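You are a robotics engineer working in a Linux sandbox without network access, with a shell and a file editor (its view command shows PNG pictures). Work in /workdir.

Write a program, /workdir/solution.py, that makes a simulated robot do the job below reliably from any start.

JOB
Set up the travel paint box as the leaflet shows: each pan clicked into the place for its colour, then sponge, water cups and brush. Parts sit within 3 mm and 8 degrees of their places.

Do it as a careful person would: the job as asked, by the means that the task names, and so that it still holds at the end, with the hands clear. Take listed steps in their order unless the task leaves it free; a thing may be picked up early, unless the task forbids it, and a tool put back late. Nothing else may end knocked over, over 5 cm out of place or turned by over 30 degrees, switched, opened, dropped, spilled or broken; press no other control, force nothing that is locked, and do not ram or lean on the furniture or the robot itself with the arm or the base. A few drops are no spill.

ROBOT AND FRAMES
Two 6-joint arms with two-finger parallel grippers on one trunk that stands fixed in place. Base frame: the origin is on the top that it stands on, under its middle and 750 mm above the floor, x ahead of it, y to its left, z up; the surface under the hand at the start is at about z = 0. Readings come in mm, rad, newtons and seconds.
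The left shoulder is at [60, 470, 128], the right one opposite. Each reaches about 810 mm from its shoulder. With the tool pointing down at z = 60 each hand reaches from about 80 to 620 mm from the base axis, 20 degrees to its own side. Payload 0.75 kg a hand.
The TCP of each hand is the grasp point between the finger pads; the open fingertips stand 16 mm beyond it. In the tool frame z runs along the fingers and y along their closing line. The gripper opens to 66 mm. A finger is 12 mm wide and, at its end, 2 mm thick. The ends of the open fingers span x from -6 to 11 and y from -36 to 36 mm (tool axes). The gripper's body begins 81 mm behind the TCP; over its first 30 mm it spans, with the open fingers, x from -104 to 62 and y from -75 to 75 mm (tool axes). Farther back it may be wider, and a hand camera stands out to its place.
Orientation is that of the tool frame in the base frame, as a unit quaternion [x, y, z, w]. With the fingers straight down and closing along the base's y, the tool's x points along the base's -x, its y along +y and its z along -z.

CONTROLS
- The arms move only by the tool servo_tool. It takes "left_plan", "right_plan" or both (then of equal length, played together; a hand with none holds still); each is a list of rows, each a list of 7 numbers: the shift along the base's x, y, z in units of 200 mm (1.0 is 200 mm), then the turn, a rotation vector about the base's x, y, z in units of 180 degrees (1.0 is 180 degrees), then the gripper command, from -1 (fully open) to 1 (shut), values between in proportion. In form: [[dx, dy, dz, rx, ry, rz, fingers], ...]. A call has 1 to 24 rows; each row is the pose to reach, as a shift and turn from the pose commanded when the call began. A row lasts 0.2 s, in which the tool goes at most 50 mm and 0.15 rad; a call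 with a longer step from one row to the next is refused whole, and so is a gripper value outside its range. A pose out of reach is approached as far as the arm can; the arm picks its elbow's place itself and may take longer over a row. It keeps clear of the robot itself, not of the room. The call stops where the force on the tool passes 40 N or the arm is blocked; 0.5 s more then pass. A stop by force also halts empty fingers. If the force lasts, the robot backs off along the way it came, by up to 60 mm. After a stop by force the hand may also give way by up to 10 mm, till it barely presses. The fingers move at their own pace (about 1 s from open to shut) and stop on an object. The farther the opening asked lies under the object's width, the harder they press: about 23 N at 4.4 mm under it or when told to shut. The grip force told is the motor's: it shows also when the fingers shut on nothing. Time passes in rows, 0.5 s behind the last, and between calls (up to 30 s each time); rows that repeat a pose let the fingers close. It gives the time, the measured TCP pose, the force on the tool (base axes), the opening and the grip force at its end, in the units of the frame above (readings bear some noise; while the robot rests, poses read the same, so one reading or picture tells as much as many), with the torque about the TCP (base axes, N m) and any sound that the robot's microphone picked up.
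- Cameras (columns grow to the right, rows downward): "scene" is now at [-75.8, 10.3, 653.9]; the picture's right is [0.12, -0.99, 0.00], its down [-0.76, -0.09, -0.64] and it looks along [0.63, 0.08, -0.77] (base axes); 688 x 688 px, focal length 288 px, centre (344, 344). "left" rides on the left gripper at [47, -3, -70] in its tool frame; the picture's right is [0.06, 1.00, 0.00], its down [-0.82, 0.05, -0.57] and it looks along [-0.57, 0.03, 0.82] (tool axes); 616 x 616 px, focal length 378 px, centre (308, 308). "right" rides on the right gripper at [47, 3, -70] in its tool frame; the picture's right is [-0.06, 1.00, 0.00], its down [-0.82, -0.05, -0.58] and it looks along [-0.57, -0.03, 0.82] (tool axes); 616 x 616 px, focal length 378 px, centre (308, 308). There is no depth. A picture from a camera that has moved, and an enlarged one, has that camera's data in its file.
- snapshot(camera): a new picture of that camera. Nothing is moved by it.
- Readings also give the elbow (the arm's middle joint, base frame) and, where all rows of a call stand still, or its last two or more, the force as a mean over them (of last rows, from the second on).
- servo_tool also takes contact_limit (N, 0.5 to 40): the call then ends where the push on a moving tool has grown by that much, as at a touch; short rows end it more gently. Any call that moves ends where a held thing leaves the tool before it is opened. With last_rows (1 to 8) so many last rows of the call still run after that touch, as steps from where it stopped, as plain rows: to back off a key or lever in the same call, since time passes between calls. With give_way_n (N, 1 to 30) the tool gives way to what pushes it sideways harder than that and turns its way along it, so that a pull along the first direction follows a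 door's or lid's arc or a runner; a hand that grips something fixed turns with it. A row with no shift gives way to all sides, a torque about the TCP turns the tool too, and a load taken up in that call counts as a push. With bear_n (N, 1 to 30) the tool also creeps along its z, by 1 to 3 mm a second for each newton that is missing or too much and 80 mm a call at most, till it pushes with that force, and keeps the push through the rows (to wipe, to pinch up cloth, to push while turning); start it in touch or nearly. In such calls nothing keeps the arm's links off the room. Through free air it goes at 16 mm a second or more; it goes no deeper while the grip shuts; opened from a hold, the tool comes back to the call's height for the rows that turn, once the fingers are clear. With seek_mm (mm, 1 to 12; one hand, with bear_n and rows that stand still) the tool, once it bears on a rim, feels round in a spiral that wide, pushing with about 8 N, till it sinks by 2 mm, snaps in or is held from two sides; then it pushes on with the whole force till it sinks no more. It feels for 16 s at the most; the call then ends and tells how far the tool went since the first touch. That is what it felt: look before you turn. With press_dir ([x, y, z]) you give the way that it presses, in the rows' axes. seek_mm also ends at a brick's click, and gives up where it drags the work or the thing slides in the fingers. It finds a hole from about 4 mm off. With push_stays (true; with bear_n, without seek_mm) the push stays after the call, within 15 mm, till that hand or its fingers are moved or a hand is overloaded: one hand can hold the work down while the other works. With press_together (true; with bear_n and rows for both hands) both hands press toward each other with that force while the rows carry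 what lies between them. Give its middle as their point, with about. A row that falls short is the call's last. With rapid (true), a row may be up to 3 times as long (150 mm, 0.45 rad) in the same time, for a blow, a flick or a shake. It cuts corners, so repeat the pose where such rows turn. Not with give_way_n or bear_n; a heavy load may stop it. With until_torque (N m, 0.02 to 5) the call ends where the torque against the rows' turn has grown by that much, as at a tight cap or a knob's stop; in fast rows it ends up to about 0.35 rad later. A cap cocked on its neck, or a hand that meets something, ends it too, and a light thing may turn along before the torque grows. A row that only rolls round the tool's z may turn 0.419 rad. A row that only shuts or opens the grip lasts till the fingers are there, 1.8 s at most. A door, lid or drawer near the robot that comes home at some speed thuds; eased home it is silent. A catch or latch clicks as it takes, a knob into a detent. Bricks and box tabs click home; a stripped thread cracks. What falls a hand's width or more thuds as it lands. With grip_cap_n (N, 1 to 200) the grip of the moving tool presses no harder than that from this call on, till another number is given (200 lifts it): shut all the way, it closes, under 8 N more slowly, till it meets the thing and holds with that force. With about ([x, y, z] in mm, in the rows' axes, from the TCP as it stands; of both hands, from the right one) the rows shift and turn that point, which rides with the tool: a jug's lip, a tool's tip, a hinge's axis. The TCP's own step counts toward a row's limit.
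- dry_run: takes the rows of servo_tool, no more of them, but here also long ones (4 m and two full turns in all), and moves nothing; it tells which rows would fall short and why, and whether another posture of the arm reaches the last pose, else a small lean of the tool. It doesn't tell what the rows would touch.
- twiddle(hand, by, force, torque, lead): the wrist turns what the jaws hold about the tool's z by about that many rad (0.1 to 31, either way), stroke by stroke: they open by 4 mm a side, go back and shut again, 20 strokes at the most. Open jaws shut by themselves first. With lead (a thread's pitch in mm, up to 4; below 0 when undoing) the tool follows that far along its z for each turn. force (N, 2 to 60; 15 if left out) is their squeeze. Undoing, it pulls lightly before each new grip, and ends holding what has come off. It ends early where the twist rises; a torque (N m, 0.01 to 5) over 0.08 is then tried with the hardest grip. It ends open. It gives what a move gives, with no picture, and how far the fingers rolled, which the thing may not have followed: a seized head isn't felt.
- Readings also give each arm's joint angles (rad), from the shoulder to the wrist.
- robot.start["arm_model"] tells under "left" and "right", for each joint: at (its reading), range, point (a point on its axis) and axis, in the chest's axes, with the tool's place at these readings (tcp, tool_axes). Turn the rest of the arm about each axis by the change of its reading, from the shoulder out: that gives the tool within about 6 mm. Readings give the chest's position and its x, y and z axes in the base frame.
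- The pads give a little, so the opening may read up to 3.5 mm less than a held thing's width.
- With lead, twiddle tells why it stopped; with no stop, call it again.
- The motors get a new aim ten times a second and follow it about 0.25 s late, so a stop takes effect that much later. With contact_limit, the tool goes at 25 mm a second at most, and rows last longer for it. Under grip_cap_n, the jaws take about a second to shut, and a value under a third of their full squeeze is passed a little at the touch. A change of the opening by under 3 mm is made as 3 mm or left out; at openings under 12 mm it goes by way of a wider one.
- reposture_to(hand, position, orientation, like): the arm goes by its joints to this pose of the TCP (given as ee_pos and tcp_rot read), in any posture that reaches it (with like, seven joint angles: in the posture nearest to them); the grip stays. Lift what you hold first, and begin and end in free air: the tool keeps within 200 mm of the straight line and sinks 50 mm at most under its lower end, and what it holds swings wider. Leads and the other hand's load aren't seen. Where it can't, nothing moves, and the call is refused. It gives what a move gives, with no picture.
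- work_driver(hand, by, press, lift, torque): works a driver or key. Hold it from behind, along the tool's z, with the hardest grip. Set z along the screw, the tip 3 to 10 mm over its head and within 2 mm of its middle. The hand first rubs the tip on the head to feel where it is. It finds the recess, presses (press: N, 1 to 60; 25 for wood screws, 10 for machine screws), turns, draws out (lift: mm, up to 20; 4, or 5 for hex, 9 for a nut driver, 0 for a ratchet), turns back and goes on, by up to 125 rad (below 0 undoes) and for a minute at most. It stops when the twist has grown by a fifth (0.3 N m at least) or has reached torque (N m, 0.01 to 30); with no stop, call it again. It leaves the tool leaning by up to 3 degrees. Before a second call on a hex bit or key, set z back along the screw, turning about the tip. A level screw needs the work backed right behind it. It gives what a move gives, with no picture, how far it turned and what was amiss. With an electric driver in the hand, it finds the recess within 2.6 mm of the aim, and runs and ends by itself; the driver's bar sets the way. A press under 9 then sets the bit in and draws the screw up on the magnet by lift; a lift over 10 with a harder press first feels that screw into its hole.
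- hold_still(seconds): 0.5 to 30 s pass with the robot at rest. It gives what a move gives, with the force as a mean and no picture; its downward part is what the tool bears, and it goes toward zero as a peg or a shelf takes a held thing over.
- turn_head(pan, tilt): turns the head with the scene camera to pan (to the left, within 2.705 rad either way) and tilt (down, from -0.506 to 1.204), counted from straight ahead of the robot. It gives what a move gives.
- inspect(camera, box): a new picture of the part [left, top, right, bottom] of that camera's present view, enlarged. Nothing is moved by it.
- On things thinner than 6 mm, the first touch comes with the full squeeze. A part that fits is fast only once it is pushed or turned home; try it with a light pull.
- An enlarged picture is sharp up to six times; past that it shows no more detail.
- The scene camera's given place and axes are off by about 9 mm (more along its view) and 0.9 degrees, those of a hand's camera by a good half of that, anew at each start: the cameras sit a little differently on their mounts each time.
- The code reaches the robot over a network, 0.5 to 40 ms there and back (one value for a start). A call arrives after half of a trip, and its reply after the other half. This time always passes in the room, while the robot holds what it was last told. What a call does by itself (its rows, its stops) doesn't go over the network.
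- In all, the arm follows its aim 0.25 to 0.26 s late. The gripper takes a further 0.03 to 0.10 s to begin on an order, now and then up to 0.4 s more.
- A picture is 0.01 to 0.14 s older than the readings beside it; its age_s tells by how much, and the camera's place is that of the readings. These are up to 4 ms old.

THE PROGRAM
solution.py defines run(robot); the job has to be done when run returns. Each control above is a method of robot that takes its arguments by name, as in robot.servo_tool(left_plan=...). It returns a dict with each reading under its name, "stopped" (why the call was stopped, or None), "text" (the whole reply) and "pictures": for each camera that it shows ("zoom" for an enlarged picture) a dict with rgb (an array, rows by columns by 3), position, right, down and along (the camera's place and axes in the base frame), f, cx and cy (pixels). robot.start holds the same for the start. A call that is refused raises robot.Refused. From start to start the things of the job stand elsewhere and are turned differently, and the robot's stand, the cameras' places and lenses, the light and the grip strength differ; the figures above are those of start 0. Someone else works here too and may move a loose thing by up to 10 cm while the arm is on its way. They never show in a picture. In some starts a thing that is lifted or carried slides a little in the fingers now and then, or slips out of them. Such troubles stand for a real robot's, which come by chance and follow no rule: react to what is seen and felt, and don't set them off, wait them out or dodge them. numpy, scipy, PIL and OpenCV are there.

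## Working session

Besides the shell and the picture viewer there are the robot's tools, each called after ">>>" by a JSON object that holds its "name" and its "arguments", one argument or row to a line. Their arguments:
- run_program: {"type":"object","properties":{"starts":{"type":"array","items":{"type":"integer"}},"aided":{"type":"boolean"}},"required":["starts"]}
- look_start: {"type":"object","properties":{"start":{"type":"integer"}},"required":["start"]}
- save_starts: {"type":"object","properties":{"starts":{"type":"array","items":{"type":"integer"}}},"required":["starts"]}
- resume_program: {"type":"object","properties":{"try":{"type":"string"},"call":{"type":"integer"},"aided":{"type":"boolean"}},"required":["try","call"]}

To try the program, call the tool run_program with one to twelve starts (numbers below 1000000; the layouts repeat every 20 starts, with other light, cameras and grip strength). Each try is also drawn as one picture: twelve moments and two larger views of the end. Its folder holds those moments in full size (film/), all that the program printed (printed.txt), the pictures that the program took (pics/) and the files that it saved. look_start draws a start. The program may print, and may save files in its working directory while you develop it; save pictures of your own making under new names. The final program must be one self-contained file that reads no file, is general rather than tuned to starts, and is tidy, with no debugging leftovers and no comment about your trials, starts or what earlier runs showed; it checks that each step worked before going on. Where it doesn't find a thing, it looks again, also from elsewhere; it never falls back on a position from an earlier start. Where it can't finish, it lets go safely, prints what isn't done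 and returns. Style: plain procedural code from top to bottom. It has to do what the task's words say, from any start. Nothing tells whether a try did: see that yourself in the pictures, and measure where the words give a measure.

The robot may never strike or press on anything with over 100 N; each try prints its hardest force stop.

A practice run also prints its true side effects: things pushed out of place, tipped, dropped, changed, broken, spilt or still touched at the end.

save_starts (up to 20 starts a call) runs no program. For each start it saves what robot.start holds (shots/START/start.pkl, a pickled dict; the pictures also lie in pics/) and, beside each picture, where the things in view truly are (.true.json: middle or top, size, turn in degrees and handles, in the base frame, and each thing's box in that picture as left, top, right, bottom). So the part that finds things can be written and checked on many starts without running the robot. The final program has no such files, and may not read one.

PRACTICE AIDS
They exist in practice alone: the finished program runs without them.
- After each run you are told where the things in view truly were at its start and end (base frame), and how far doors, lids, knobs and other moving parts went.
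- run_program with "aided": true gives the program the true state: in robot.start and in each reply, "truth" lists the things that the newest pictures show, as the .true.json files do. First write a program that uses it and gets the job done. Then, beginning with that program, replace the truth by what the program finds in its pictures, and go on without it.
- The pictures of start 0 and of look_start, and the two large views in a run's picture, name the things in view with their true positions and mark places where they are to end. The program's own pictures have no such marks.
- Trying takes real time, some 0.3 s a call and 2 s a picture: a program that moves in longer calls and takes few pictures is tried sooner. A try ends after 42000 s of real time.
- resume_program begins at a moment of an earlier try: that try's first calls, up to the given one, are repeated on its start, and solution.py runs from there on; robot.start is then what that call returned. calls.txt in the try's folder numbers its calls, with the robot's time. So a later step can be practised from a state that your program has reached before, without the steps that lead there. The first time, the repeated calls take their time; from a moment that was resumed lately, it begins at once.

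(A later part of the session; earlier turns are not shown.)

```bash
cd /workdir && cat src/p1*.py src/p2*.py src/p3*.py
```

```text
"""Sets up the travel paint box: the twelve pans, then the sponge, the water cups and the brush.

The robot finds the box, calibrates its arms and cameras on it, and finds the parts by their edges and
colours. Each part is taken to its place, by way of a free spot where it must be turned over or change
hands, and is then looked at; a pan is also pressed until it is heard to click.

Lengths are in mm. A pose is a 4 x 4 matrix in the base frame unless another is named. The dict "cell"
holds what is known of the robot and the things on the table.
"""

import cv2
import numpy as np
from scipy.ndimage import gaussian_filter1d
from scipy.optimize import least_squares, linear_sum_assignment
from scipy.sparse import csr_matrix
from scipy.spatial import ConvexHull
from scipy.spatial.transform import Rotation

SIDE = {"left": 1, "right": -1}
EX, EY, EZ = np.eye(3)
DOWN = np.diag([-1.0, 1.0, -1.0])


# ---------------------------------------------------------------- geometry

def turn(vector):
    return Rotation.from_rotvec(np.asarray(vector, float)).as_matrix()


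def turn_vector(R):
    return Rotation.from_matrix(R).as_rotvec()


def pose(R=None, p=(0, 0, 0)):
    T = np.eye(4)
    T[:3, 3] = p
    if R is not None:
        T[:3, :3] = R
    return T


def inverse(T):
    return pose(T[:3, :3].T, -T[:3, :3].T @ T[:3, 3])


def apply(T, X):
    return np.asarray(X, float) @ T[:3, :3].T + T[:3, 3]


def shifted(T, d):
    return T + pose(p=d) - np.eye(4)


def nudged(T, x):
    """T shifted by x[:3] and turned about its own origin by x[3:]."""
    return pose(turn(x[3:]) @ T[:3, :3], T[:3, 3] + x[:3])


def difference(A, B):
    """The shift and turn that take pose B to pose A."""
    return np.r_[A[:3, 3] - B[:3, 3], turn_vector(A[:3, :3] @ B[:3, :3].T)]


def is_near(A, B, mm, rad=np.inf):
    d = difference(A, B)
    return np.linalg.norm(d[:3]) < mm and np.linalg.norm(d[3:]) < rad


def unit(v):
    return v / (np.linalg.norm(v, axis=-1, keepdims=True) + 1e-12)


def corners(low, high):
    return np.array([(x, y, z) for x in (low[0], high[0]) for y in (low[1], high[1])
                     for z in (low[2], high[2])], float)


def spins(count):
    return [turn(a * EZ) for a in np.arange(count) * 2 * np.pi / count]


def prism(radius, low, high, sides=12):
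    return np.array([R @ (radius, 0, z) for R in spins(sides) for z in (low, high)])


def solid(points):
    """The convex hull of points as planes: inside is where all are negative."""
    return np.unique(ConvexHull(points).equations.round(6), axis=0)


def moved_solid(T, planes):
    normals = planes[:, :3] @ T[:3, :3].T
    return np.c_[normals, planes[:, 3] - normals @ T[:3, 3]]


def clearance(planes, X):
    """How far the points X are outside a solid, at least; negative inside."""
    return (planes[:, :3] @ X.reshape(-1, 3).T + planes[:, 3:]).max(0).reshape(X.shape[:-1])


def hides(planes, eye, X):
    """Which of the points X the solid hides from the eye."""
    start = planes[:, :3] @ eye + planes[:, 3]
    rate = (X - eye) @ planes[:, :3].T + 1e-9
    t = -start / rate
    enter = np.where(rate < 0, t, 0).max(1)
    leave = np.where(rate > 0, t, 1).min(1)
    return (np.minimum(leave, 1) - enter) * np.linalg.norm(X - eye, axis=1) > 0.3


# ---------------------------------------------------------------- the arms' kinematics

def forward(hand, q):
    """Tool pose and Jacobian at the six joint angles q."""
    s = SIDE[hand]
    links = ((60, 470 * s, 128), (0, 0, 0), (59.55, 0, 300), (0, 0, 0), (0, 0, 300), (0, 0, 0))
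    R, p, axes, points = np.eye(3), np.zeros(3), np.zeros((6, 3)), np.zeros((6, 3))
    for j in range(6):
        p = p + R @ links[j]
        c, n = np.cos(q[j]), np.sin(q[j])
        if j in (1, 2, 4):
            axes[j], R = R[:, 1], R @ ((c, 0, n), (0, 1, 0), (-n, 0, c))
        else:
            axes[j], R = -s * R[:, 2], R @ ((c, s * n, 0), (-s * n, c, 0), (0, 0, 1))
        points[j] = p
    p = p + 199.8 * R[:, 2]
    return pose(R, p), np.hstack([np.cross(axes, p - points), axes]).T


def backward(hand, T):
    """Joint angles (elbow up, wrist bent down) for one or many tool poses T; NaN where out of reach."""
    s = SIDE[hand]
    x, y, z = np.moveaxis(T[..., :3, 3] - 199.8 * T[..., :3, 2] - (60, 470 * s, 128), -1, 0)
    upper, fore, crook, far = np.hypot(59.55, 300), 300, np.arctan2(59.55, 300), np.sqrt(x ** 2 + y ** 2 + z ** 2)
    far = np.where((far > 60) & (far < upper + fore), far, np.nan)
    lean = np.arctan2(np.hypot(x, y), z) - np.arccos((upper ** 2 + far ** 2 - fore ** 2) / (2 * upper * far))
    bend = np.pi - np.arccos((upper ** 2 + fore ** 2 - far ** 2) / (2 * upper * fore))
    azimuth, pitch = np.arctan2(y, x), lean + bend
    out, side = (np.stack([np.cos(a), np.sin(a), 0 * a], -1) for a in (azimuth, azimuth + np.pi / 2))
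    along = np.sin(pitch)[..., None] * out + np.cos(pitch)[..., None] * EZ
    W = np.stack([np.cross(side, along), side, along], -2) @ T[..., :3, :3]
    return np.stack([-s * azimuth, lean - crook, bend + crook, -s * np.arctan2(W[..., 1, 2], W[..., 0, 2]),
                     np.arccos(np.clip(W[..., 2, 2], -1, 1)), -s * np.arctan2(W[..., 2, 1], -W[..., 2, 0])], -1)


# ---------------------------------------------------------------- what the things look like
# A model is a table of short edge pieces. Its columns: place, piece vector, the way to the
# brighter side (zero if unknown), the normals of the two faces that meet there, and its sort.

MARKING, OUTLINE, RIB, GROOVE, CREASE = range(5)
NONE = np.zeros(3)


def line(a, b, sort, face=EZ, other=None, bright=NONE, spacing=3.0):
    a, b = np.array(a, float), np.array(b, float)
    n = max(1, int(round(np.linalg.norm(b - a) / spacing)))
    rest = np.r_[(b - a) / n, bright, face, face if other is None else other, sort]
    return np.c_[a + np.outer((np.arange(n) + 0.5) / n, b - a), np.tile(rest, (n, 1))]


def circle(centre, radius, sort, pieces, face=(0, 1), bright=(0, 0)):
    """A circle round z. The face's normal and the brighter side are given as (outward, upward)."""
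    ways = [np.array([np.cos(a), np.sin(a), 0]) for a in np.linspace(0, 2 * np.pi, pieces + 1)]
    return np.vstack([line(centre + radius * a, centre + radius * b, sort, face[0] * a + face[1] * EZ,
                           bright=bright[0] * a + bright[1] * EZ, spacing=9) for a, b in zip(ways, ways[1:])])


def moved_model(T, model):
    vectors = model[:, 3:15].reshape(-1, 4, 3) @ T[:3, :3].T
    return np.c_[apply(T, model[:, :3]), vectors.reshape(-1, 12), model[:, 15]]


def block_model(size, sort, rounding=0.0, spacing=3.0):
    """The twelve edges of a block; a rounded edge is made of three."""
    half, rows = np.array(size) / 2, []
    bounds = np.linspace(0, np.pi / 2, 4 if rounding else 2)
    for i in range(3):
        along, u, v = np.roll(np.eye(3), -i, 0)
        for a, b in ((u, v), (u, -v), (-u, v), (-u, -v)):
            faces = np.outer(np.cos(bounds), a) + np.outer(np.sin(bounds), b)
            for face, other in zip(faces, faces[1:]):
                middle = (a + b) * (half - rounding) + rounding * unit(face + other)
                rows.append(line(middle - 0.93 * along * half, middle + 0.93 * along * half,
                                 sort, face, other, spacing=spacing))
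    return np.vstack(rows)


def round_model(profile, facets, spacing=3.0):
    """The outline of a body turned about z, from its (radius, z) profile, bottom to top."""
    rows, step = [], 2 * np.pi / facets
    path = np.array([(0, profile[0][1])] + list(profile) + [(0, profile[-1][1])], float)
    slopes = unit(np.diff(path, axis=0))
    for angle in np.arange(facets) * step:
        def at(r, z, a):
            return np.array([r * np.cos(angle + a), r * np.sin(angle + a), z])

        def normal(i, a):
            return at(slopes[i, 1], -slopes[i, 0], a)

        for i in (1, len(path) - 2):
            rows.append(line(at(*path[i], -step / 2), at(*path[i], step / 2), OUTLINE,
                             normal(i - 1, 0), normal(i, 0), spacing=9))
        for i in np.nonzero(np.diff(path[:, 1]) > 3)[0]:
            rows.append(line(at(*path[i], 0), at(*path[i + 1], 0), OUTLINE,
                             normal(i, -step / 2), normal(i, step / 2), spacing=spacing))
    return np.vstack(rows)


def block_patches(size, faces):
    """Points on these faces of a block, each with its normal; they miss the writing on a pan's label."""
    inner = np.array([(x, y, z) for x in (-0.6, 0, 0.6) for y in (-0.85, -0.72, 0.72, 0.85) for z in (-0.1, 0.1, 0.3)])
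    return np.unique([np.r_[np.where(face, face, p) * size / 2, face] for face in faces for p in inner], axis=0)


def round_patches(rings):
    """Points on rings round z, each ring given as radius, height and the (outward, upward) normal."""
    return np.array([np.r_[R @ (r, 0, z), R @ (out, 0, up)] for r, z, out, up in rings for R in spins(12)])


def pan_model(white):
    """A white body with paint sunk into its top and a label round it; both hardly show on the white pan."""
    half = np.array((9.5, 15, 6))
    rows = [block_model((19, 30, 11.9), OUTLINE)] + white * [block_model((18.5, 29.6, 11.5), CREASE)]
    for out, along in ((EX, EY), (-EX, EY), (EY, EX), (-EY, EX)):
        a, b = (out - along) * half + 1.2 * along, (out + along) * half - 1.2 * along
        if white:
            rows.append(line(a + 5.45 * EZ - 1.15 * out, b + 5.45 * EZ - 1.15 * out, GROOVE, EZ, 0.6 * EZ - 0.8 * out))
        else:
            rows.append(line(a + 6 * EZ - out, b + 6 * EZ - out, MARKING, bright=out))
            rows += [line(a + z * EZ, b + z * EZ, MARKING, out, bright=np.sign(z) * EZ) for z in (-3.0, 4.05)]
    return np.vstack(rows)


def sponge_model():
    return np.vstack([block_model((16.1, 76.4, 20), OUTLINE, 1.8, 4), block_model((15.6, 75.2, 19.6), CREASE, 0, 4)])


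def cup_model():
    return np.vstack([round_model([(17.2, -14.05), (17.3, 11.9), (17.75, 11.9), (17.75, 14.05)], 36),
                      circle(14.05 * EZ, 15.55, MARKING, 36, bright=(1, 0))])


def brush_model():
    """The brush along z, with its bristles up. But for its ferrule, it is darker than what lies behind."""
    profile = [(3.5, -71), (4.2, -69), (4.3, -8), (4.1, 22), (3.2, 48.5), (3.25, 53), (2.7, 59), (1.5, 65), (0.2, 71)]
    outline = round_model(profile, 18, 4)
    dark = (np.abs(outline[:, 2:3] - 35) > 13.5) & (outline[:, 2:3] > -70)
    outline[:, 6:9] = dark * unit(outline[:, 9:12] + outline[:, 12:15])
    return np.vstack([outline, circle(22 * EZ, 4.3, MARKING, 12, (1, 0), (0, 1)),
                      circle(48.5 * EZ, 3.2, MARKING, 12, (1, 0), (0, -1))])


def finger_model(gap):
    rows = []
    for s in (1, -1):
        tip_out, back, tip_in, tip_far, inner = (np.array(P) * (1, s, 1) + (0, s * gap / 2, 0) for P in (
            (9, 1.45, 16), (14.9, 15.3, -14.6), (9, -0.1, 16), (-1, -0.1, 16), (-12.1, 3, -14.6)))
        for p, q, bright, n in ((tip_out, back, EX, 12), (tip_in, tip_far, -s * EY, 8), (tip_far, inner, -s * EY, 12)):
            rows.append(line(p + 0.08 * (q - p), q + 0.08 * (p - q), MARKING, -EZ, bright=bright,
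                             spacing=0.84 * np.linalg.norm(q - p) / n))
    return np.vstack(rows)


def hand_points():
    """Points all over a shut hand in its tool frame, each with the side to which it opens."""
    sections = np.array([(-81, -36, 28, 3, 42), (-14.6, -12.1, 14.9, 3, 15.3), (16, -1, 9, 0, 1.6)]).T
    rows = []
    for z in (16, 13, 10, 6, 1, -6, -14.6, -30, -50, -81):
        x0, x1, y0, y1 = (np.interp(z, sections[0], column) for column in sections[1:])
        rows += [(x, s * y, z, s) for x in (x0, (x0 + x1) / 2, x1) for y in (y0, y1) for s in (1, -1)]
    rows += [(x, y, -81, 0) for x in (-104, 62) for y in np.linspace(-75, 75, 9)]
    rows += [(x, y, -81, 0) for x in (-70, -35, 0, 30) for y in (-75, 75)]
    rows += [(x, y, -115, 0) for x in (-104, 62) for y in (-75, 75)]
    rows += [(x, y, z, 0) for x, z in ((64, -58), (77, -77)) for y in (-24, 0, 24)]
    return np.array(rows + [(*p, 0) for p in prism(50, -240, -170, 6)])


def finger_solids(gap):
    return [solid(HAND[HAND[:, 3] == s, :3] + s * (gap / 2 - 0.75) * EY) for s in (1, -1)]


def box_model():
    """The ridges of the box. Its frame: the middle of its floor, at the height of the pockets' ribs."""
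    rows = []
    for s in (1, -1):
        for i in range(7):
            y = 4.3 + 23 * (i - 3)
            rows.append(line((s * 13.6, y, 0), (s * 40.8, y, 0), RIB, spacing=4))
        for x in (10.5, 43.9):
            rows.append(line((s * x, -64.8, 0.3), (s * x, 73.2, 0.3), RIB, spacing=4))
        rows.append(line((-35.5, 95 + s * 9.8, 2.9), (35.5, 95 + s * 9.8, 2.9), RIB, spacing=4))
        rows.append(line((s * 39.9, 88, 2.9), (s * 39.9, 102, 2.9), RIB))
        rows.append(circle(np.array([s * 27.2, -93.35, 2.15]), 19, RIB, 28))
        rows.append(line((s * 60.5, -113, 9.15), (s * 60.5, 113, 9.15), RIB, spacing=6))
        rows.append(line((-54, s * 118.9, 9.15), (54, s * 118.9, 9.15), RIB, spacing=5))
    return np.vstack(rows)


HAND = hand_points()
TIP = np.array([4.0, 0, 16])
BOX_MODEL = box_model()
RIB_LEVEL = 18.0


# ---------------------------------------------------------------- fitting models to pictures

def camera_pose(picture):
    axes = np.c_[picture["right"], picture["down"], picture["along"]]
    return pose(Rotation.from_matrix(axes).as_matrix(), picture["position"])


def make_view(picture, T, solids=()):
    """A picture with the pose of its camera and the solids that may hide things in it."""
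    return {"rgb": np.asarray(picture["rgb"], np.float32), "T": T, "f": picture["f"],
            "c": np.array([picture["cx"], picture["cy"]]) - 0.5, "solids": list(solids)}


def behind(view, solids):
    return dict(view, solids=view["solids"] + solids)


def project(view, X):
    local = (X - view["T"][:3, 3]) @ view["T"][:3, :3]
    return local[..., :2] / np.maximum(local[..., 2:], 1) * view["f"] + view["c"]


def rays(view, u):
    flat = (np.asarray(u, float) - view["c"]) / view["f"]
    return np.concatenate([flat, np.ones_like(flat[..., :1])], -1) @ view["T"][:3, :3].T


def on_level(view, u, z):
    """Where the rays through the pixels u meet the height z."""
    eye, ray = view["T"][:3, 3], rays(view, u)
    return eye + ray * (z - eye[2]) / np.minimum(ray[..., 2:], -1e-3)


def sample(image, u, blank=0):
    flat = np.clip(u, -9999, 9999).reshape(len(u), -1, 2).astype(np.float32)
    values = cv2.remap(image, flat[..., 0], flat[..., 1], cv2.INTER_LINEAR, borderValue=(blank,) * 3)
    return values.reshape(u.shape[:-1] + image.shape[2:])


def in_sight(view, X, margin=3):
    u = project(view, X)
    seen = ((u > margin) & (u < np.array(view["rgb"].shape[1::-1]) - 1 - margin)).all(1)
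    for planes in view["solids"]:
        seen &= ~hides(planes, view["T"][:3, 3], X)
    return seen


def facing(model, eyes):
    """Which edge pieces show from the eyes (given in the model's frame)."""
    to_eye = unit(eyes[..., None, :] - model[:, :3])
    a, b = (to_eye * model[:, 9:12]).sum(-1), (to_eye * model[:, 12:15]).sum(-1)
    return np.where(model[:, 15] == OUTLINE, a * b < 0, np.minimum(a, b) > 0.22)


def match_edges(view, model, T, reach):
    """Seeks each visible edge piece of the model within reach (mm) across itself.

    Gives the pieces' places, the planes through the eye in which the picture shows them,
    how strongly it shows them (0 to 1), and their lengths as seen."""
    eye = view["T"][:3, 3]
    model = model[facing(model, apply(inverse(T), eye))]
    model = model[in_sight(view, apply(T, model[:, :3]))]
    X = apply(T, model[:, :3])
    if len(X) < 6:
        return X[:0], X[:0], np.zeros(0), np.zeros(0)
    u = project(view, X)
    scale = view["f"] / ((X - eye) @ view["T"][:3, 2])
    along = project(view, X + model[:, 3:6] @ T[:3, :3].T) - u
    across = unit(along[:, ::-1] * (1, -1))
    to_bright = ((project(view, X + model[:, 6:9] @ T[:3, :3].T) - u) * across).sum(1)
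    across[to_bright < 0] *= -1
    pixel = 1 / np.median(scale)
    step = max(min(0.5 * pixel, 0.2), reach / 14)
    edge_blur, rib_blur = max(0.8 * pixel, 0.12 * reach) / step, max(0.8, pixel) / step
    is_rib = model[:, 15] == RIB
    n = int(reach / step + 3 * (rib_blur if is_rib.any() else edge_blur)) + 2
    offsets = np.arange(-n, n + 1) * step
    grid = (u[:, None, None] + (across * scale[:, None])[:, None, None] * offsets[:, None, None]
            + along[:, None, None] * np.linspace(-0.4, 0.4, 5)[:, None])
    profile = sample(view["rgb"], grid, np.nan).mean(2)
    level = gaussian_filter1d(profile, 2 * edge_blur, axis=1, truncate=2, mode="nearest")
    level = np.nanmean(np.nan_to_num(level[:, n - 1:n + 2], nan=99), axis=(1, 2))[:, None] + 20
    slope = gaussian_filter1d(profile, edge_blur, order=1, axis=1, truncate=3) * (2.5 * edge_blur)
    signed = np.abs(model[:, 6:9]).any(1)[:, None]
    response = np.where(signed, (slope.mean(2) + slope.max(2)) / 2, np.sqrt((slope ** 2).mean(2)) * 1.2)
    thin = max(0.25, 0.9 * pixel) / step
    for sort, blur, gain in ((RIB, rib_blur, -4), (GROOVE, thin, 12), (CREASE, 1.5 * thin, -10)):
        chosen = model[:, 15] == sort
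        if chosen.any():
            ridge = gain * blur ** 2 * gaussian_filter1d(profile[chosen].mean(2), blur, order=2, axis=1, truncate=3.5)
            response[chosen] = np.maximum(ridge, 1.5 * response[chosen]) if sort == CREASE else ridge
    response = np.nan_to_num(response / level)
    low, mid, high = response[:, :-2], response[:, 1:-1], response[:, 2:]
    offsets = offsets[1:-1]
    strength = np.clip(mid, 0, None) ** 2 / (mid ** 2 + 0.08 ** 2)
    strength *= (mid >= low) & (mid > high) & (np.abs(offsets) <= reach)
    best = np.arange(len(u)), np.argmax(strength * (1 + 0.3 * np.tanh(mid)) / (1 + (offsets / reach) ** 2), 1)
    low, mid, high = low[best], mid[best], high[best]
    shift = offsets[best[1]] + step * np.clip((low - high) / (2 * (low - 2 * mid + high) - 1e-9), -1, 1)
    found = u + across * (shift * scale)[:, None]
    planes = unit(np.cross(rays(view, found), rays(view, found + along)))
    return X, planes, strength[best], np.linalg.norm(along, axis=1) / scale


def fit_model(view, model, T, reaches, prior=None, spread=(30, 30, 30, 1, 1, 1)):
    """Refines the pose T of a model, held to the prior within spread (mm and rad).

    Gives the pose, the share of the visible edge length that fits, and that length."""
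    eye, prior, spread = view["T"][:3, 3], T if prior is None else prior, np.array(spread, float)
    pixel = np.linalg.norm(T[:3, 3] - eye) / view["f"]
    for reach in reaches:
        reach = max(reach, 1.5 * pixel)
        X, planes, strength, length = match_edges(view, model, T, reach)
        if len(X) == 0:
            return T, 0.0, 0.0
        local = apply(inverse(T), X)
        for noise in (reach / 2, reach / 3, reach / 5):
            X = apply(T, local)
            miss = ((X - eye) * planes).sum(1)
            J = np.c_[planes, np.cross(X - T[:3, 3], planes)]
            weight = strength * length / (noise ** 2 + miss ** 2) / 6
            H = (J.T * weight) @ J + np.diag(spread ** -2)
            T = nudged(T, -np.linalg.solve(H, J.T @ (weight * miss) + difference(T, prior) / spread ** 2))
    miss = ((apply(T, local) - eye) * planes).sum(1)
    fits = strength * np.exp(-0.5 * (miss / max(0.3, 0.6 * pixel)) ** 2)
    return T, (fits * length).sum() / length.sum(), length.sum()


def edge_maps(view, centre, cell, half):
    """Edge strength round centre on a coarse grid: 16 signed and 8 unsigned directions."""
    eye = view["T"][:3, 3]
    far, z = np.linalg.norm(centre - eye), unit(centre - eye)
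    x = unit(np.cross(view["T"][:3, 1], z))
    R = np.c_[x, np.cross(z, x), z]
    fine = (np.arange(4 * (2 * half + 1)) - 4 * half - 1.5) * cell / 4
    X = centre + fine[None, :, None] * R[:, 0] + fine[:, None, None] * R[:, 1]
    image = cv2.GaussianBlur(sample(view["rgb"], project(view, X), np.nan), (0, 0), 0.85)
    level = cv2.blur(np.nan_to_num(image.mean(2), nan=99), (5, 5))[..., None] + 20
    gx, gy = (np.nan_to_num(cv2.Sobel(image, cv2.CV_32F, *d) / level) * 0.35 for d in ((1, 0), (0, 1)))
    total = (gx ** 2 + gy ** 2).sum(2) + 1e-6
    maps = np.zeros((24, 2 * half + 1, 2 * half + 1), np.float32)
    for k in range(8):
        g = gx * np.float32(np.cos(k * np.pi / 8)) + gy * np.float32(np.sin(k * np.pi / 8))
        power = (g ** 2).sum(2)
        strength = power / (power + 3 * 0.08 ** 2) * (power / total) ** 3
        rising = g.sum(2) > 0
        for i, m in ((k, strength * rising), (k + 8, strength * ~rising), (k + 16, strength)):
            wide = 0.6 * cv2.dilate(m, np.ones((8, 8))) + 0.4 * cv2.dilate(m, np.ones((4, 4)))
            maps[i] = wide[2::4, 2::4]
    return maps, R, far


def propose(view, model, turns, centre, radius, cell, count):
    """The poses within radius of centre, as seen, in which the model best meets the edges."""
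    own = int(1.2 * np.linalg.norm(model[:, :3], axis=1).max() / cell) + 1
    free = int(np.ceil(radius / cell))
    maps, R, far = edge_maps(view, centre, cell, own + free)
    local = np.einsum("ji,hjk->hik", R, turns).astype(np.float32)
    h, k = np.nonzero(facing(model, -far * local[:, 2]))
    X, D, B = (np.einsum("nij,nj->ni", local[h], model[k, i:i + 3].astype(np.float32)) for i in (0, 3, 6))
    u = X[:, :2] * far / (far + X[:, 2:])
    D, B = (V[:, :2] - V[:, 2:] * u / far for V in (D, B))
    across = D[:, ::-1] * (1, -1)
    across[(across * B).sum(1) < 0] *= -1
    way = np.round(np.arctan2(across[:, 1], across[:, 0]) * 8 / np.pi).astype(int) % 16
    way = np.where(np.abs(B).any(1), way, 16 + way % 8)
    at = np.clip(np.round(u / cell).astype(int) + own, 0, 2 * own)
    used, column = np.unique(np.ravel_multi_index((way, at[:, 1], at[:, 0]), (24, 2 * own + 1, 2 * own + 1)),
                             return_inverse=True)
    windows = np.lib.stride_tricks.sliding_window_view(maps - 0.4, (2 * free + 1,) * 2, axis=(1, 2))
    windows = windows[np.unravel_index(used, windows.shape[:3])].reshape(len(used), -1)
    lengths = csr_matrix((np.linalg.norm(D, axis=1).astype(np.float32), (h, column)), (len(turns), len(used)))
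    scores = lengths @ windows
    shifts = (np.stack(np.unravel_index(scores.argmax(1), (2 * free + 1,) * 2), 1) - free) * cell
    poses = []
    for i in np.argsort(-scores.max(1))[:40 * count]:
        T = pose(turns[i], centre + R[:, 1] * shifts[i, 0] + R[:, 0] * shifts[i, 1])
        if all(np.linalg.norm(T[:3, 3] - P[:3, 3]) > 3 * cell or T[:3, 2] @ P[:3, 2] < 0.93
               or abs(T[:3, 1] @ P[:3, 1]) < 0.96 for P in poses):
            poses.append(T)
        if len(poses) == count:
            break
    return poses


def turn_grid(spins, step=15):
    """Orientations: z axes all over the sphere, each with so many spins in half a turn."""
    turns = []
    for tilt in np.radians(np.arange(0, 181, step)):
        ways = max(1, int(round(360 * np.sin(tilt) / step)))
        for way in np.arange(ways) * 2 * np.pi / ways:
            lean = turn(way * EZ) @ turn(tilt * EY)
            turns += [lean @ turn(a * EZ) for a in np.arange(spins) * np.pi / spins]
    return np.array(turns)
```

```bash
cd /workdir && cat src/p4*.py src/p5*.py src/p6*.py
```

```text
# ---------------------------------------------------------------- moving the arms
# "Read" angles are those that the motors tell; true poses are corrected by the calibration.
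# The aim is the pose last commanded; the joints trail it by their friction and their load.

LOWEST = np.array([-3.0, -1.78, 0.45, -3.0, 0.3, -3.0])
HIGHEST = np.array([3.0, 1.18, 3.0, 3.0, 2.15, 3.0])
COMPLIANCE = np.array([7, 4, 4, 12, 9, 60]) / 1000


def read_pose(cell, hand):
    reply = cell["reply"]
    return pose(Rotation.from_quat(reply[hand + "_tcp_rot"]).as_matrix(), reply[hand + "_ee_pos"])


def read_angles(cell, hand):
    """The joint angles, refined by the tool pose, which reads finer than they do."""
    q = np.delete(np.array(cell["reply"][hand + "_joint angles"], float), 2)
    now, J = forward(hand, q)
    weight = np.array([1, 1, 1, 200, 200, 200])
    J = J * weight[:, None]
    return q + np.linalg.solve(J.T @ J + 25 * np.eye(6), J.T @ (difference(read_pose(cell, hand), now) * weight))


def weight_torques(hand, q):
    """The torque (N m) that the arm's own weight puts on each joint."""
    T, J = forward(hand, q)
    torques = -0.9 * (J[2] + np.cross(J[3:].T, -110 * T[:3, 2])[:, 2])
    fore = 0.45 * 300 * np.sin(q[1] + q[2])
    torques[1:3] += fore + 1.2 * (59.55 * np.cos(q[1]) + 300 * np.sin(q[1])), fore
    return torques * 0.00981


def true_pose(cell, hand):
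    q, errors = read_angles(cell, hand), cell[hand]["errors"]
    return forward(hand, q + errors[:6] + errors[6:12] * weight_torques(hand, q))[0]


def angles_for(cell, hand, T):
    """The read angles at which the tool truly has the pose T; None if it can't."""
    q, errors = backward(hand, T), cell[hand]["errors"]
    q = q - errors[:6] - errors[6:12] * weight_torques(hand, q)
    return q if (q > LOWEST).all() and (q < HIGHEST).all() else None


def lag(arm, hand, q):
    """How far the aim must lead the joints, given the ways (+1 or -1) in which they last moved."""
    load = weight_torques(hand, q)[1]
    usual = np.array([0, -3.5 - 2.45 * load, -8, 0, 0, 0]) + arm["ways"] * (4, 12 + 1.1 * abs(load), 9.5, 4, 5, 5)
    return usual / 1000 + np.where(arm["ways"] > 0, *arm["trim"])


def send(cell, control, **arguments):
    """Calls a control and counts the clicks that it hears. Gives the reply, or None if it is refused."""
    try:
        reply = getattr(cell["robot"], control)(**arguments)
    except cell["robot"].Refused:
        return None
    heard = str(reply.get("heard"))
    cell["clicks"] += ("snap" in heard) - ("pop" in heard)
    if "left_ee_pos" in reply:
        cell["reply"] = reply
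    return reply


def reset_aim(cell, hand):
    """Goes by the joints to where the tool is, after which the aim is known."""
    T = cell[hand]["aim"] = read_pose(cell, hand)
    send(cell, "reposture_to", hand=hand, position=T[:3, 3].tolist(), like=list(cell["reply"][hand + "_joint angles"]),
         orientation=Rotation.from_matrix(T[:3, :3]).as_quat().tolist())


def rows_for(arm, poses):
    return [(difference(T, arm["aim"]) / (200, 200, 200, np.pi, np.pi, np.pi)).tolist() + [arm["grip"]] for T in poses]


def play(cell, hand, aims, hold=0, **options):
    """Runs the aim through these joint angles. Where that is cut short, the hand rises and False is returned."""
    arm = cell[hand]
    poses = []
    for a, b in zip([backward(hand, arm["aim"])] + list(aims), aims):
        step = difference(forward(hand, b)[0], forward(hand, a)[0])
        n = int(max(np.linalg.norm(step[:3]) / 46, np.linalg.norm(step[3:]) / 0.135)) + 1
        poses += [forward(hand, a + (b - a) * (i + 1) / n)[0] for i in range(n)]
    poses += poses[-1:] * hold
    for first in range(0, len(poses), 24):
        part = poses[first:first + 24]
        reply = send(cell, "servo_tool", **{hand + "_plan": rows_for(arm, part)}, **options)
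        if reply is None:
            return False
        arm["aim"] = part[-1]
        if reply["stopped"] or "out of reach" in reply["text"]:
            rise = [shifted(part[-1], z * EZ) for z in (15, 35, 55)]
            send(cell, "servo_tool", **{hand + "_plan": rows_for(arm, rise)})
            reset_aim(cell, hand)
            return False
    return True


def straight(hand, q0, q1, pace):
    """Joint angles that take the tool in a straight line between two postures."""
    A, B = forward(hand, q0)[0], forward(hand, q1)[0]
    n = int(max(np.linalg.norm(B[:3, 3] - A[:3, 3]) / pace, np.abs(q1 - q0).max() * 300 / pace)) + 1
    path = []
    for t in np.arange(1, n + 1) / n:
        between = (1 - t) * q0 + t * q1
        z = unit((1 - t) * A[:3, 2] + t * B[:3, 2])
        x = unit(np.cross(EY, z))
        q = backward(hand, pose(np.c_[x, np.cross(z, x), z], (1 - t) * A[:3, 3] + t * B[:3, 3]))
        path.append(between if np.isnan(q).any() else np.minimum(np.r_[q[:5], between[5]], HIGHEST))
    return path


def follow(cell, hand, path):
    """Takes the joints along a path of read angles, leading each by its lag, which it learns as it goes."""
    arm = cell[hand]
    turning, aims = read_angles(cell, hand), []
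    for q in path:
        moves = np.where((q - turning) * arm["ways"] > 0, True, np.abs(q - turning) > 0.002)
        arm["ways"] = np.where(moves, np.sign(q - turning), arm["ways"])
        turning = np.where(moves, q, turning)
        aims.append(q + lag(arm, hand, q))
    if not play(cell, hand, aims, hold=3):
        return False
    if np.linalg.norm(cell["reply"][hand + "_wrist_force"]) < 4.5:
        miss = np.clip(path[-1] - read_angles(cell, hand), -0.008, 0.008)
        arm["trim"] += 0.15 * miss * [arm["ways"] > 0, arm["ways"] < 0]
    return True


def move_to(cell, hand, poses, pace):
    """Takes the tool in straight lines through these true poses, pace mm a row."""
    stations = [read_angles(cell, hand)] + [angles_for(cell, hand, T) for T in poses]
    if any(q is None for q in stations):
        return False
    return follow(cell, hand, [q for a, b in zip(stations, stations[1:]) for q in straight(hand, a, b, pace)])


def push_down(cell, hand, q, force):
    """Bends the soft joints from the posture q so that the fingertips bear straight down with this force."""
    arm, (T, J) = cell[hand], forward(hand, q)
    torques = -force / 1000 * (J[2] + np.cross(J[3:].T, T[:3, :3] @ TIP)[:, 2])
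    arm["ways"] = np.where(np.abs(torques) > 0.03 * force, np.sign(torques), arm["ways"])
    start, end = backward(hand, arm["aim"]), q + lag(arm, hand, q) + COMPLIANCE * torques
    return play(cell, hand, np.linspace(start, end, 4)[1:], hold=2)


def gap_of(cell, hand):
    return cell["reply"][hand + "_finger_gap"]


def set_gap(cell, hand, gap, **options):
    cell[hand]["grip"] = float(np.clip(1 - gap / 33, -1, 1))
    return play(cell, hand, [backward(hand, cell[hand]["aim"])], **options)


# ---------------------------------------------------------------- calibration
# Each arm has 18 errors: joint offsets, joint flex under weight, and its camera's place.

ERROR_SPREAD = np.r_[0.04, 0.04, 0.04, 0.04, 0.04, 0.08, [1e-6, 0.003, 0.003, 0.003, 0.003, 1e-6], 5, 5, 5, [0.012] * 3]


def mount(cell, hand):
    return nudged(cell[hand]["mount"], cell[hand]["errors"][12:])


def take_picture(cell, camera, box=None):
    if box is None:
        return send(cell, "snapshot", camera=camera)["pictures"][camera]
    return send(cell, "inspect", camera=camera, box=[int(v) for v in box])["pictures"]["zoom"]


def hand_view(cell, hand):
    tool = true_pose(cell, hand)
    fingers = [moved_solid(tool, planes) for planes in finger_solids(gap_of(cell, hand))]
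    return dict(make_view(take_picture(cell, hand), tool @ mount(cell, hand), fingers), white=cell[hand]["white"])


def refit_box(view, T, reaches=(4, 3, 2, 1, 1), model=BOX_MODEL):
    return fit_model(view, model, T, reaches, spread=(20, 20, 20, 0.05, 0.05, 0.05))


def find_box(view, guess, radius, wobble, model=BOX_MODEL):
    """The box's pose as this view shows it, or None. As the pockets repeat, it is also tried one pocket further."""
    steps = np.arange(-wobble, wobble + 0.01, 0.05)
    turns = np.array([turn((a, b, c)) @ guess[:3, :3] for a in steps for b in steps for c in steps])
    starts = propose(view, model, turns, guess[:3, 3], radius, 3.5, 6) + [guess]
    T = max((refit_box(view, T, (9, 7, 5, 3, 2, 1), model) for T in starts), key=lambda fit: fit[1])[0]
    fits = [refit_box(view, shifted(T, T[:3, 1] * 23 * k), (7, 5, 3, 2, 1, 1), model) for k in (-1, 0, 1)]
    T, share, length = max(fits, key=lambda fit: fit[1])
    return T if share > 0.6 and length > 500 else None


def see_fingers(cell, hand, view):
    """The camera's place on the hand as the fingers in its picture tell it, or None."""
    model = finger_model(gap_of(cell, hand))
    view = dict(view, T=cell[hand]["mount"], solids=[])
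    fits = [fit_model(view, model, pose(p=start), (8, 6, 4, 2, 1, 0.5, 0.5), pose(), (5, 5, 5, 0.012, 0.012, 0.012))
            for start in ((0, 0, 0), (4, 0, 0), (-4, 0, 0), (0, 4, 0), (0, -4, 0))]
    T, share, _ = max(fits, key=lambda fit: fit[1])
    return inverse(T) @ cell[hand]["mount"] if share > 0.85 else None


def solve_errors(cell):
    """Finds the box's place and the arms' errors that explain all sightings of box and fingers."""
    def box_pose(x):
        return pose(turn(x[2] * EZ), (x[0], x[1], RIB_LEVEL))

    def misses(x):
        errors = dict(zip(SIDE, x[3:].reshape(2, 18) * ERROR_SPREAD))
        out = [x[3:]]
        for hand, q, load, box, fingers in cell["sightings"]:
            e = errors[hand]
            camera = nudged(cell[hand]["mount"], e[12:])
            seen = forward(hand, q + e[:6] + e[6:12] * load)[0] @ camera @ box
            out.append(difference(seen, box_pose(x)) / (0.5, 0.5, 0.7, 0.004, 0.004, 0.003))
            if fingers is not None:
                out.append(difference(camera @ inverse(fingers) @ pose(p=(4, 0, 12)), pose(p=(4, 0, 12)))
                           / (0.3, 0.3, 0.5, 0.012, 0.012, 0.008))
        return np.concatenate(out + [difference(box_pose(x), cell["box_guess"])[[0, 1, 5]] / (10, 10, 0.02)])

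    start = np.r_[cell["box"][:2, 3], turn_vector(cell["box"][:3, :3])[2],
                  np.ravel([cell[hand]["errors"] / ERROR_SPREAD for hand in SIDE])]
    x = least_squares(misses, start, loss="soft_l1", f_scale=2, x_scale="jac", max_nfev=12).x
    cell["box"] = box_pose(x)
    for hand, errors in zip(SIDE, x[3:].reshape(2, 18) * ERROR_SPREAD):
        cell[hand]["errors"] = errors


def viewing_pose(cell, hand, target, far, R):
    """The tool pose with the axes R whose camera has the target, so far away, above the fingers."""
    camera = pose(R) @ mount(cell, hand)
    return pose(R, target - camera[:3, 3] - far * unit(camera[:3, 2] - 0.3 * camera[:3, 1]))


def calibration_poses(cell, hand):
    """Tool poses from which the camera sees the box, in postures that differ as much as they can."""
    random, tools = np.random.default_rng(0), []
    for _ in range(1500):
        R = turn(np.r_[random.uniform(-0.55, 0.55, 2), 0]) @ turn(random.uniform(-np.pi, np.pi) * EZ) @ DOWN
        T = viewing_pose(cell, hand, cell["box"][:3, 3], random.uniform(170, 290), R)
        q = angles_for(cell, hand, T)
        if q is not None and abs(q[5]) < 2.7 and T[2, 3] > 85 and -(T @ mount(cell, hand))[2, 2] > 0.72:
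            tools.append(T)
    tools = np.array(tools)
    tools = tools[room_for(fixed_solids(cell), tools, 66) > 40]
    q = backward(hand, tools)
    chosen = [np.argmin(np.abs(q[:, 3]) + np.abs(q[:, 1] + q[:, 2] + q[:, 4] - np.pi))]
    for _ in range(8):
        chosen.append(np.argmax(np.linalg.norm((q[:, None] - q[chosen]) * (3, 3, 2, 1.5, 1.5, 0.5), axis=2).min(1)))
    return tools[sorted(chosen, key=lambda i: q[i, 5])]


def calibrate(cell, hand):
    """Learns the arm's errors, and its camera's white, from pictures of the empty box."""
    shots, earlier = [], cell["sightings"]
    for T in calibration_poses(cell, hand):
        if travel(cell, hand, T):
            view = hand_view(cell, hand)
            shots.append((read_angles(cell, hand), view, see_fingers(cell, hand, view)))
    for search in (True, False):
        cell["sightings"], errors = list(earlier), cell[hand]["errors"]
        for q, view, fingers in shots:
            load = weight_torques(hand, q)
            view["T"] = forward(hand, q + errors[:6] + errors[6:12] * load)[0] @ mount(cell, hand)
            box, share, _ = (find_box(view, cell["box"], 45, 0.1), 1, 0) if search else refit_box(view, cell["box"])
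            if box is not None and share > 0.6:
                cell["sightings"].append((hand, q, load, inverse(view["T"]) @ box, fingers))
        solve_errors(cell)
    cell[hand]["white"] = white_of(cell, [view for _, view, _ in shots])
    return len(cell["sightings"]) - len(earlier) >= 5


# ---------------------------------------------------------------- the kit and its surroundings

ACROSS = turn(np.pi / 2 * EZ)
BOARD_LEVEL = 13.0
BOARD = ((-102, -311, -18), (400, 311, -5))
LEAFLET = solid([(226 + d + 152 * t, y, -5 + 263 * t) for d in (0, 8) for y in (-213, 213) for t in (0, 1)])

# In the box's frame: board and leaflet; floor and lid; battens; walls; sponge and cup holders; brush rests.
KIT = [solid(corners(*BOARD)), LEAFLET] + [solid(corners((x0, y0, -5), (x1, y1, top))) for x0, x1, y0, y1, top in (
    (-61, 61, -120, 120, 0), (60, 188, -120, 120, 3),
    (-70, -62, -90, 90, 3), (-40, 40, 120, 129, 3), (-40, 40, -129, -120, 3),
    (-61.7, -59.3, -120, 120, 10), (59.3, 64, -120, 120, 10), (-61, 61, 117.7, 120, 10), (-61, 61, -120, -117.7, 10),
    (-41, 41, 84, 106, 3.3), (-47, 47, -113, -73, 2.6),
    (-8, 8, -5.1, 0.1, 7), (-8, 8, -59.8, -54.6, 7), (165, 183, -222, -213, 5.7), (165, 183, -277, -268, 5.7))]
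PRONGS = [solid(corners((x0, y0, -5), (x1, y1, top))) for x0, x1, y0, y1, top in (
    (-8, 8, -5.1, 0.1, 12), (-8, 8, -59.8, -54.6, 12), (165, 183, -222, -213, 13), (165, 183, -277, -268, 13))]

# In the base frame: the mast, the arms' bases and the wall behind the table.
ROBOT = [solid(prism(52, 0, 60)), solid(np.vstack([prism(35, 0, 90), prism(30, 500, 550) - (130, 0, 0)]))] + [
    solid(prism(radius, 0, top) + (60, y, 0)) for y in (470, -470) for radius, top in ((108, 22), (72, 78), (55, 170))]
WALL = solid(corners((690, -900, 0), (900, 900, 900)))

# The leaflet's steps: the back row, then the front row, each listed from right to left.
ROWS = (("purple", "pink", "red", "orange", "yellow", "white"), ("black", "grey", "brown", "green", "teal", "blue"))

# Red, green and blue of each part, as shares of those of the box.
COLOURS = {"white": (1.22, 1.19, 1.11), "yellow": (1.16, 0.95, 0.13), "orange": (1.11, 0.55, 0.17),
           "red": (0.92, 0.22, 0.19), "pink": (1.16, 0.6, 0.76), "purple": (0.49, 0.3, 0.69),
           "blue": (0.22, 0.38, 0.83), "teal": (0.2, 0.67, 0.67), "green": (0.32, 0.65, 0.23),
           "brown": (0.52, 0.32, 0.22), "grey": (0.61, 0.63, 0.63), "black": (0.23, 0.23, 0.22),
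           "sponge": (1.09, 0.92, 0.21), "back cup": (0.59, 0.83, 1.0), "front cup": (0.59, 0.83, 1.0),
           "brush": (0.53, 0.34, 0.29)}

# Of each kind: its edge models, its coloured patches, the corners of its hull, the turns that leave
# it looking the same, the turns to try when seeking it and the grain (mm) of that search.
KINDS = {
    "pan": {"models": [pan_model(False), pan_model(True)],
            "patches": block_patches((19, 30, 12), (EX, -EX, EY, -EY, EZ)),
            "hull": corners((-9.5, -15, -6), (9.5, 15, 6)), "same": spins(2),
            "turns": turn_grid(14), "grain": 1.6},
    "sponge": {"models": [sponge_model()],
               "patches": block_patches((16, 76, 20), (EX, -EX, EY, -EY, EZ, -EZ)),
               "hull": corners((-8, -38, -10), (8, 38, 10)), "same": spins(2) + [R @ DOWN for R in spins(2)],
               "turns": np.array([R for R in turn_grid(18) if R[2, 2] > -0.1]), "grain": 2.6},
    "cup": {"models": [cup_model()],
            "patches": round_patches([(17, -7, 1, 0), (17, 0, 1, 0), (17, 7, 1, 0), (16.6, 14, 0, 1), (9, -14, 0, -1)]),
            "hull": prism(17.7, -14.3, 14.3), "same": spins(18),
            "turns": turn_grid(1, 10), "grain": 1.6},
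    "brush": {"models": [brush_model()],
              "patches": round_patches([(4, z, 1, 0) for z in (-45, -20, 10)]),
              "hull": prism(4.4, -71, 71, 8), "same": spins(24),
              "turns": np.array([R @ turn(a * EY) for R in spins(120) for a in (1.42, 1.57, 1.72)]), "grain": 3.0},
}
for shape in KINDS.values():
    shape["solid"] = solid(shape["hull"])
    outline = shape["models"][0][shape["models"][0][:, 15] == OUTLINE, :3]
    shape["skin"] = np.random.default_rng(0).permutation(outline)[:200]


def list_things():
    """The parts in the order of the leaflet, each with its place in the box's frame.

    Within a row, the pans beside the brush rests come first, while there is room to hold them by their sides."""
    places = [("pan", row[i], pose(ACROSS, (x, -53.2 + 23 * i, 3.0)))
              for row, x in zip(ROWS, (27.2, -27.2)) for i in (0, 2, 4, 1, 3, 5)]
    places += [("sponge", "sponge", pose(ACROSS, (0, 95, 7))),
               ("cup", "back cup", pose(p=(27.2, -93.35, 11.5))), ("cup", "front cup", pose(p=(-27.2, -93.35, 11.5))),
               ("brush", "brush", pose(turn(-np.pi / 2 * EX), (0, 3, 11.8)))]
    return [{"kind": kind, "name": name, "model": KINDS[kind]["models"][name == "white"], "place": place, "T": None,
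             "seated": False, "clicked": kind != "pan", "done": False, "failed": [], "missed_at": []}
            for kind, name, place in places]


def loose_things(cell, but=None):
    return [thing for thing in cell["things"] if not thing["done"] and thing is not but]


def lying_about(cell, but=None):
    return [thing for thing in loose_things(cell, but) if thing["T"] is not None]


def place_of(cell, thing):
    return cell["box"] @ thing["place"]


def hull_of(thing, grow=0.0):
    return moved_solid(thing["T"], KINDS[thing["kind"]]["solid"] - (0, 0, 0, grow))


def supports(cell):
    """What a thing may lie on: the table first, then the board, the box and the leaflet."""
    return [np.array([[0, 0, 1.0, 0]])] + [moved_solid(cell["box"], planes) for planes in KIT]


def fixed_solids(cell):
    return supports(cell) + [moved_solid(cell["box"], planes) for planes in PRONGS] + ROBOT + [WALL]


def other_solids(cell, thing=None, grow=0.0):
    return [hull_of(other, grow) for other in cell["things"] if other is not thing and other["T"] is not None]


def obstacles(cell, thing=None):
    return fixed_solids(cell) + other_solids(cell, thing) + cell["clutter"]


def solids_near(solids, X, reach):
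    """The table, and those of the other solids that come within reach of the points X."""
    middle = X.mean(0)
    reach += np.linalg.norm(X - middle, axis=1).max()
    return solids[:1] + [planes for planes in solids[1:] if clearance(planes, middle) < reach]


def least_clearance(solids, X):
    return np.min([clearance(planes, X).min(-1) for planes in solids], 0)


def on_board(cell, X, margin=0.0):
    local = apply(inverse(cell["box"]), X)[..., :2]
    return ((local > np.array(BOARD[0][:2]) + margin) & (local < np.array(BOARD[1][:2]) - margin)).all(-1)


def ground(cell, X):
    return np.where(on_board(cell, X), BOARD_LEVEL, 0.0)


def aligned(kind, T, like):
    """A round thing's pose, spun about its axis to be like another."""
    if kind not in ("cup", "brush"):
        return T
    x = unit(np.cross(like[:3, 1], T[:3, 2]))
    return pose(np.c_[x, np.cross(T[:3, 2], x), T[:3, 2]], T[:3, 3])


def squared(kind, T):
    """A round thing's pose, spun about its axis so that its x axis is level."""
    x = np.cross(EZ, T[:3, 2])
    if kind not in ("cup", "brush") or np.linalg.norm(x) < 0.1:
        return T
    return pose(np.c_[unit(x), np.cross(T[:3, 2], unit(x)), T[:3, 2]], T[:3, 3])
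```

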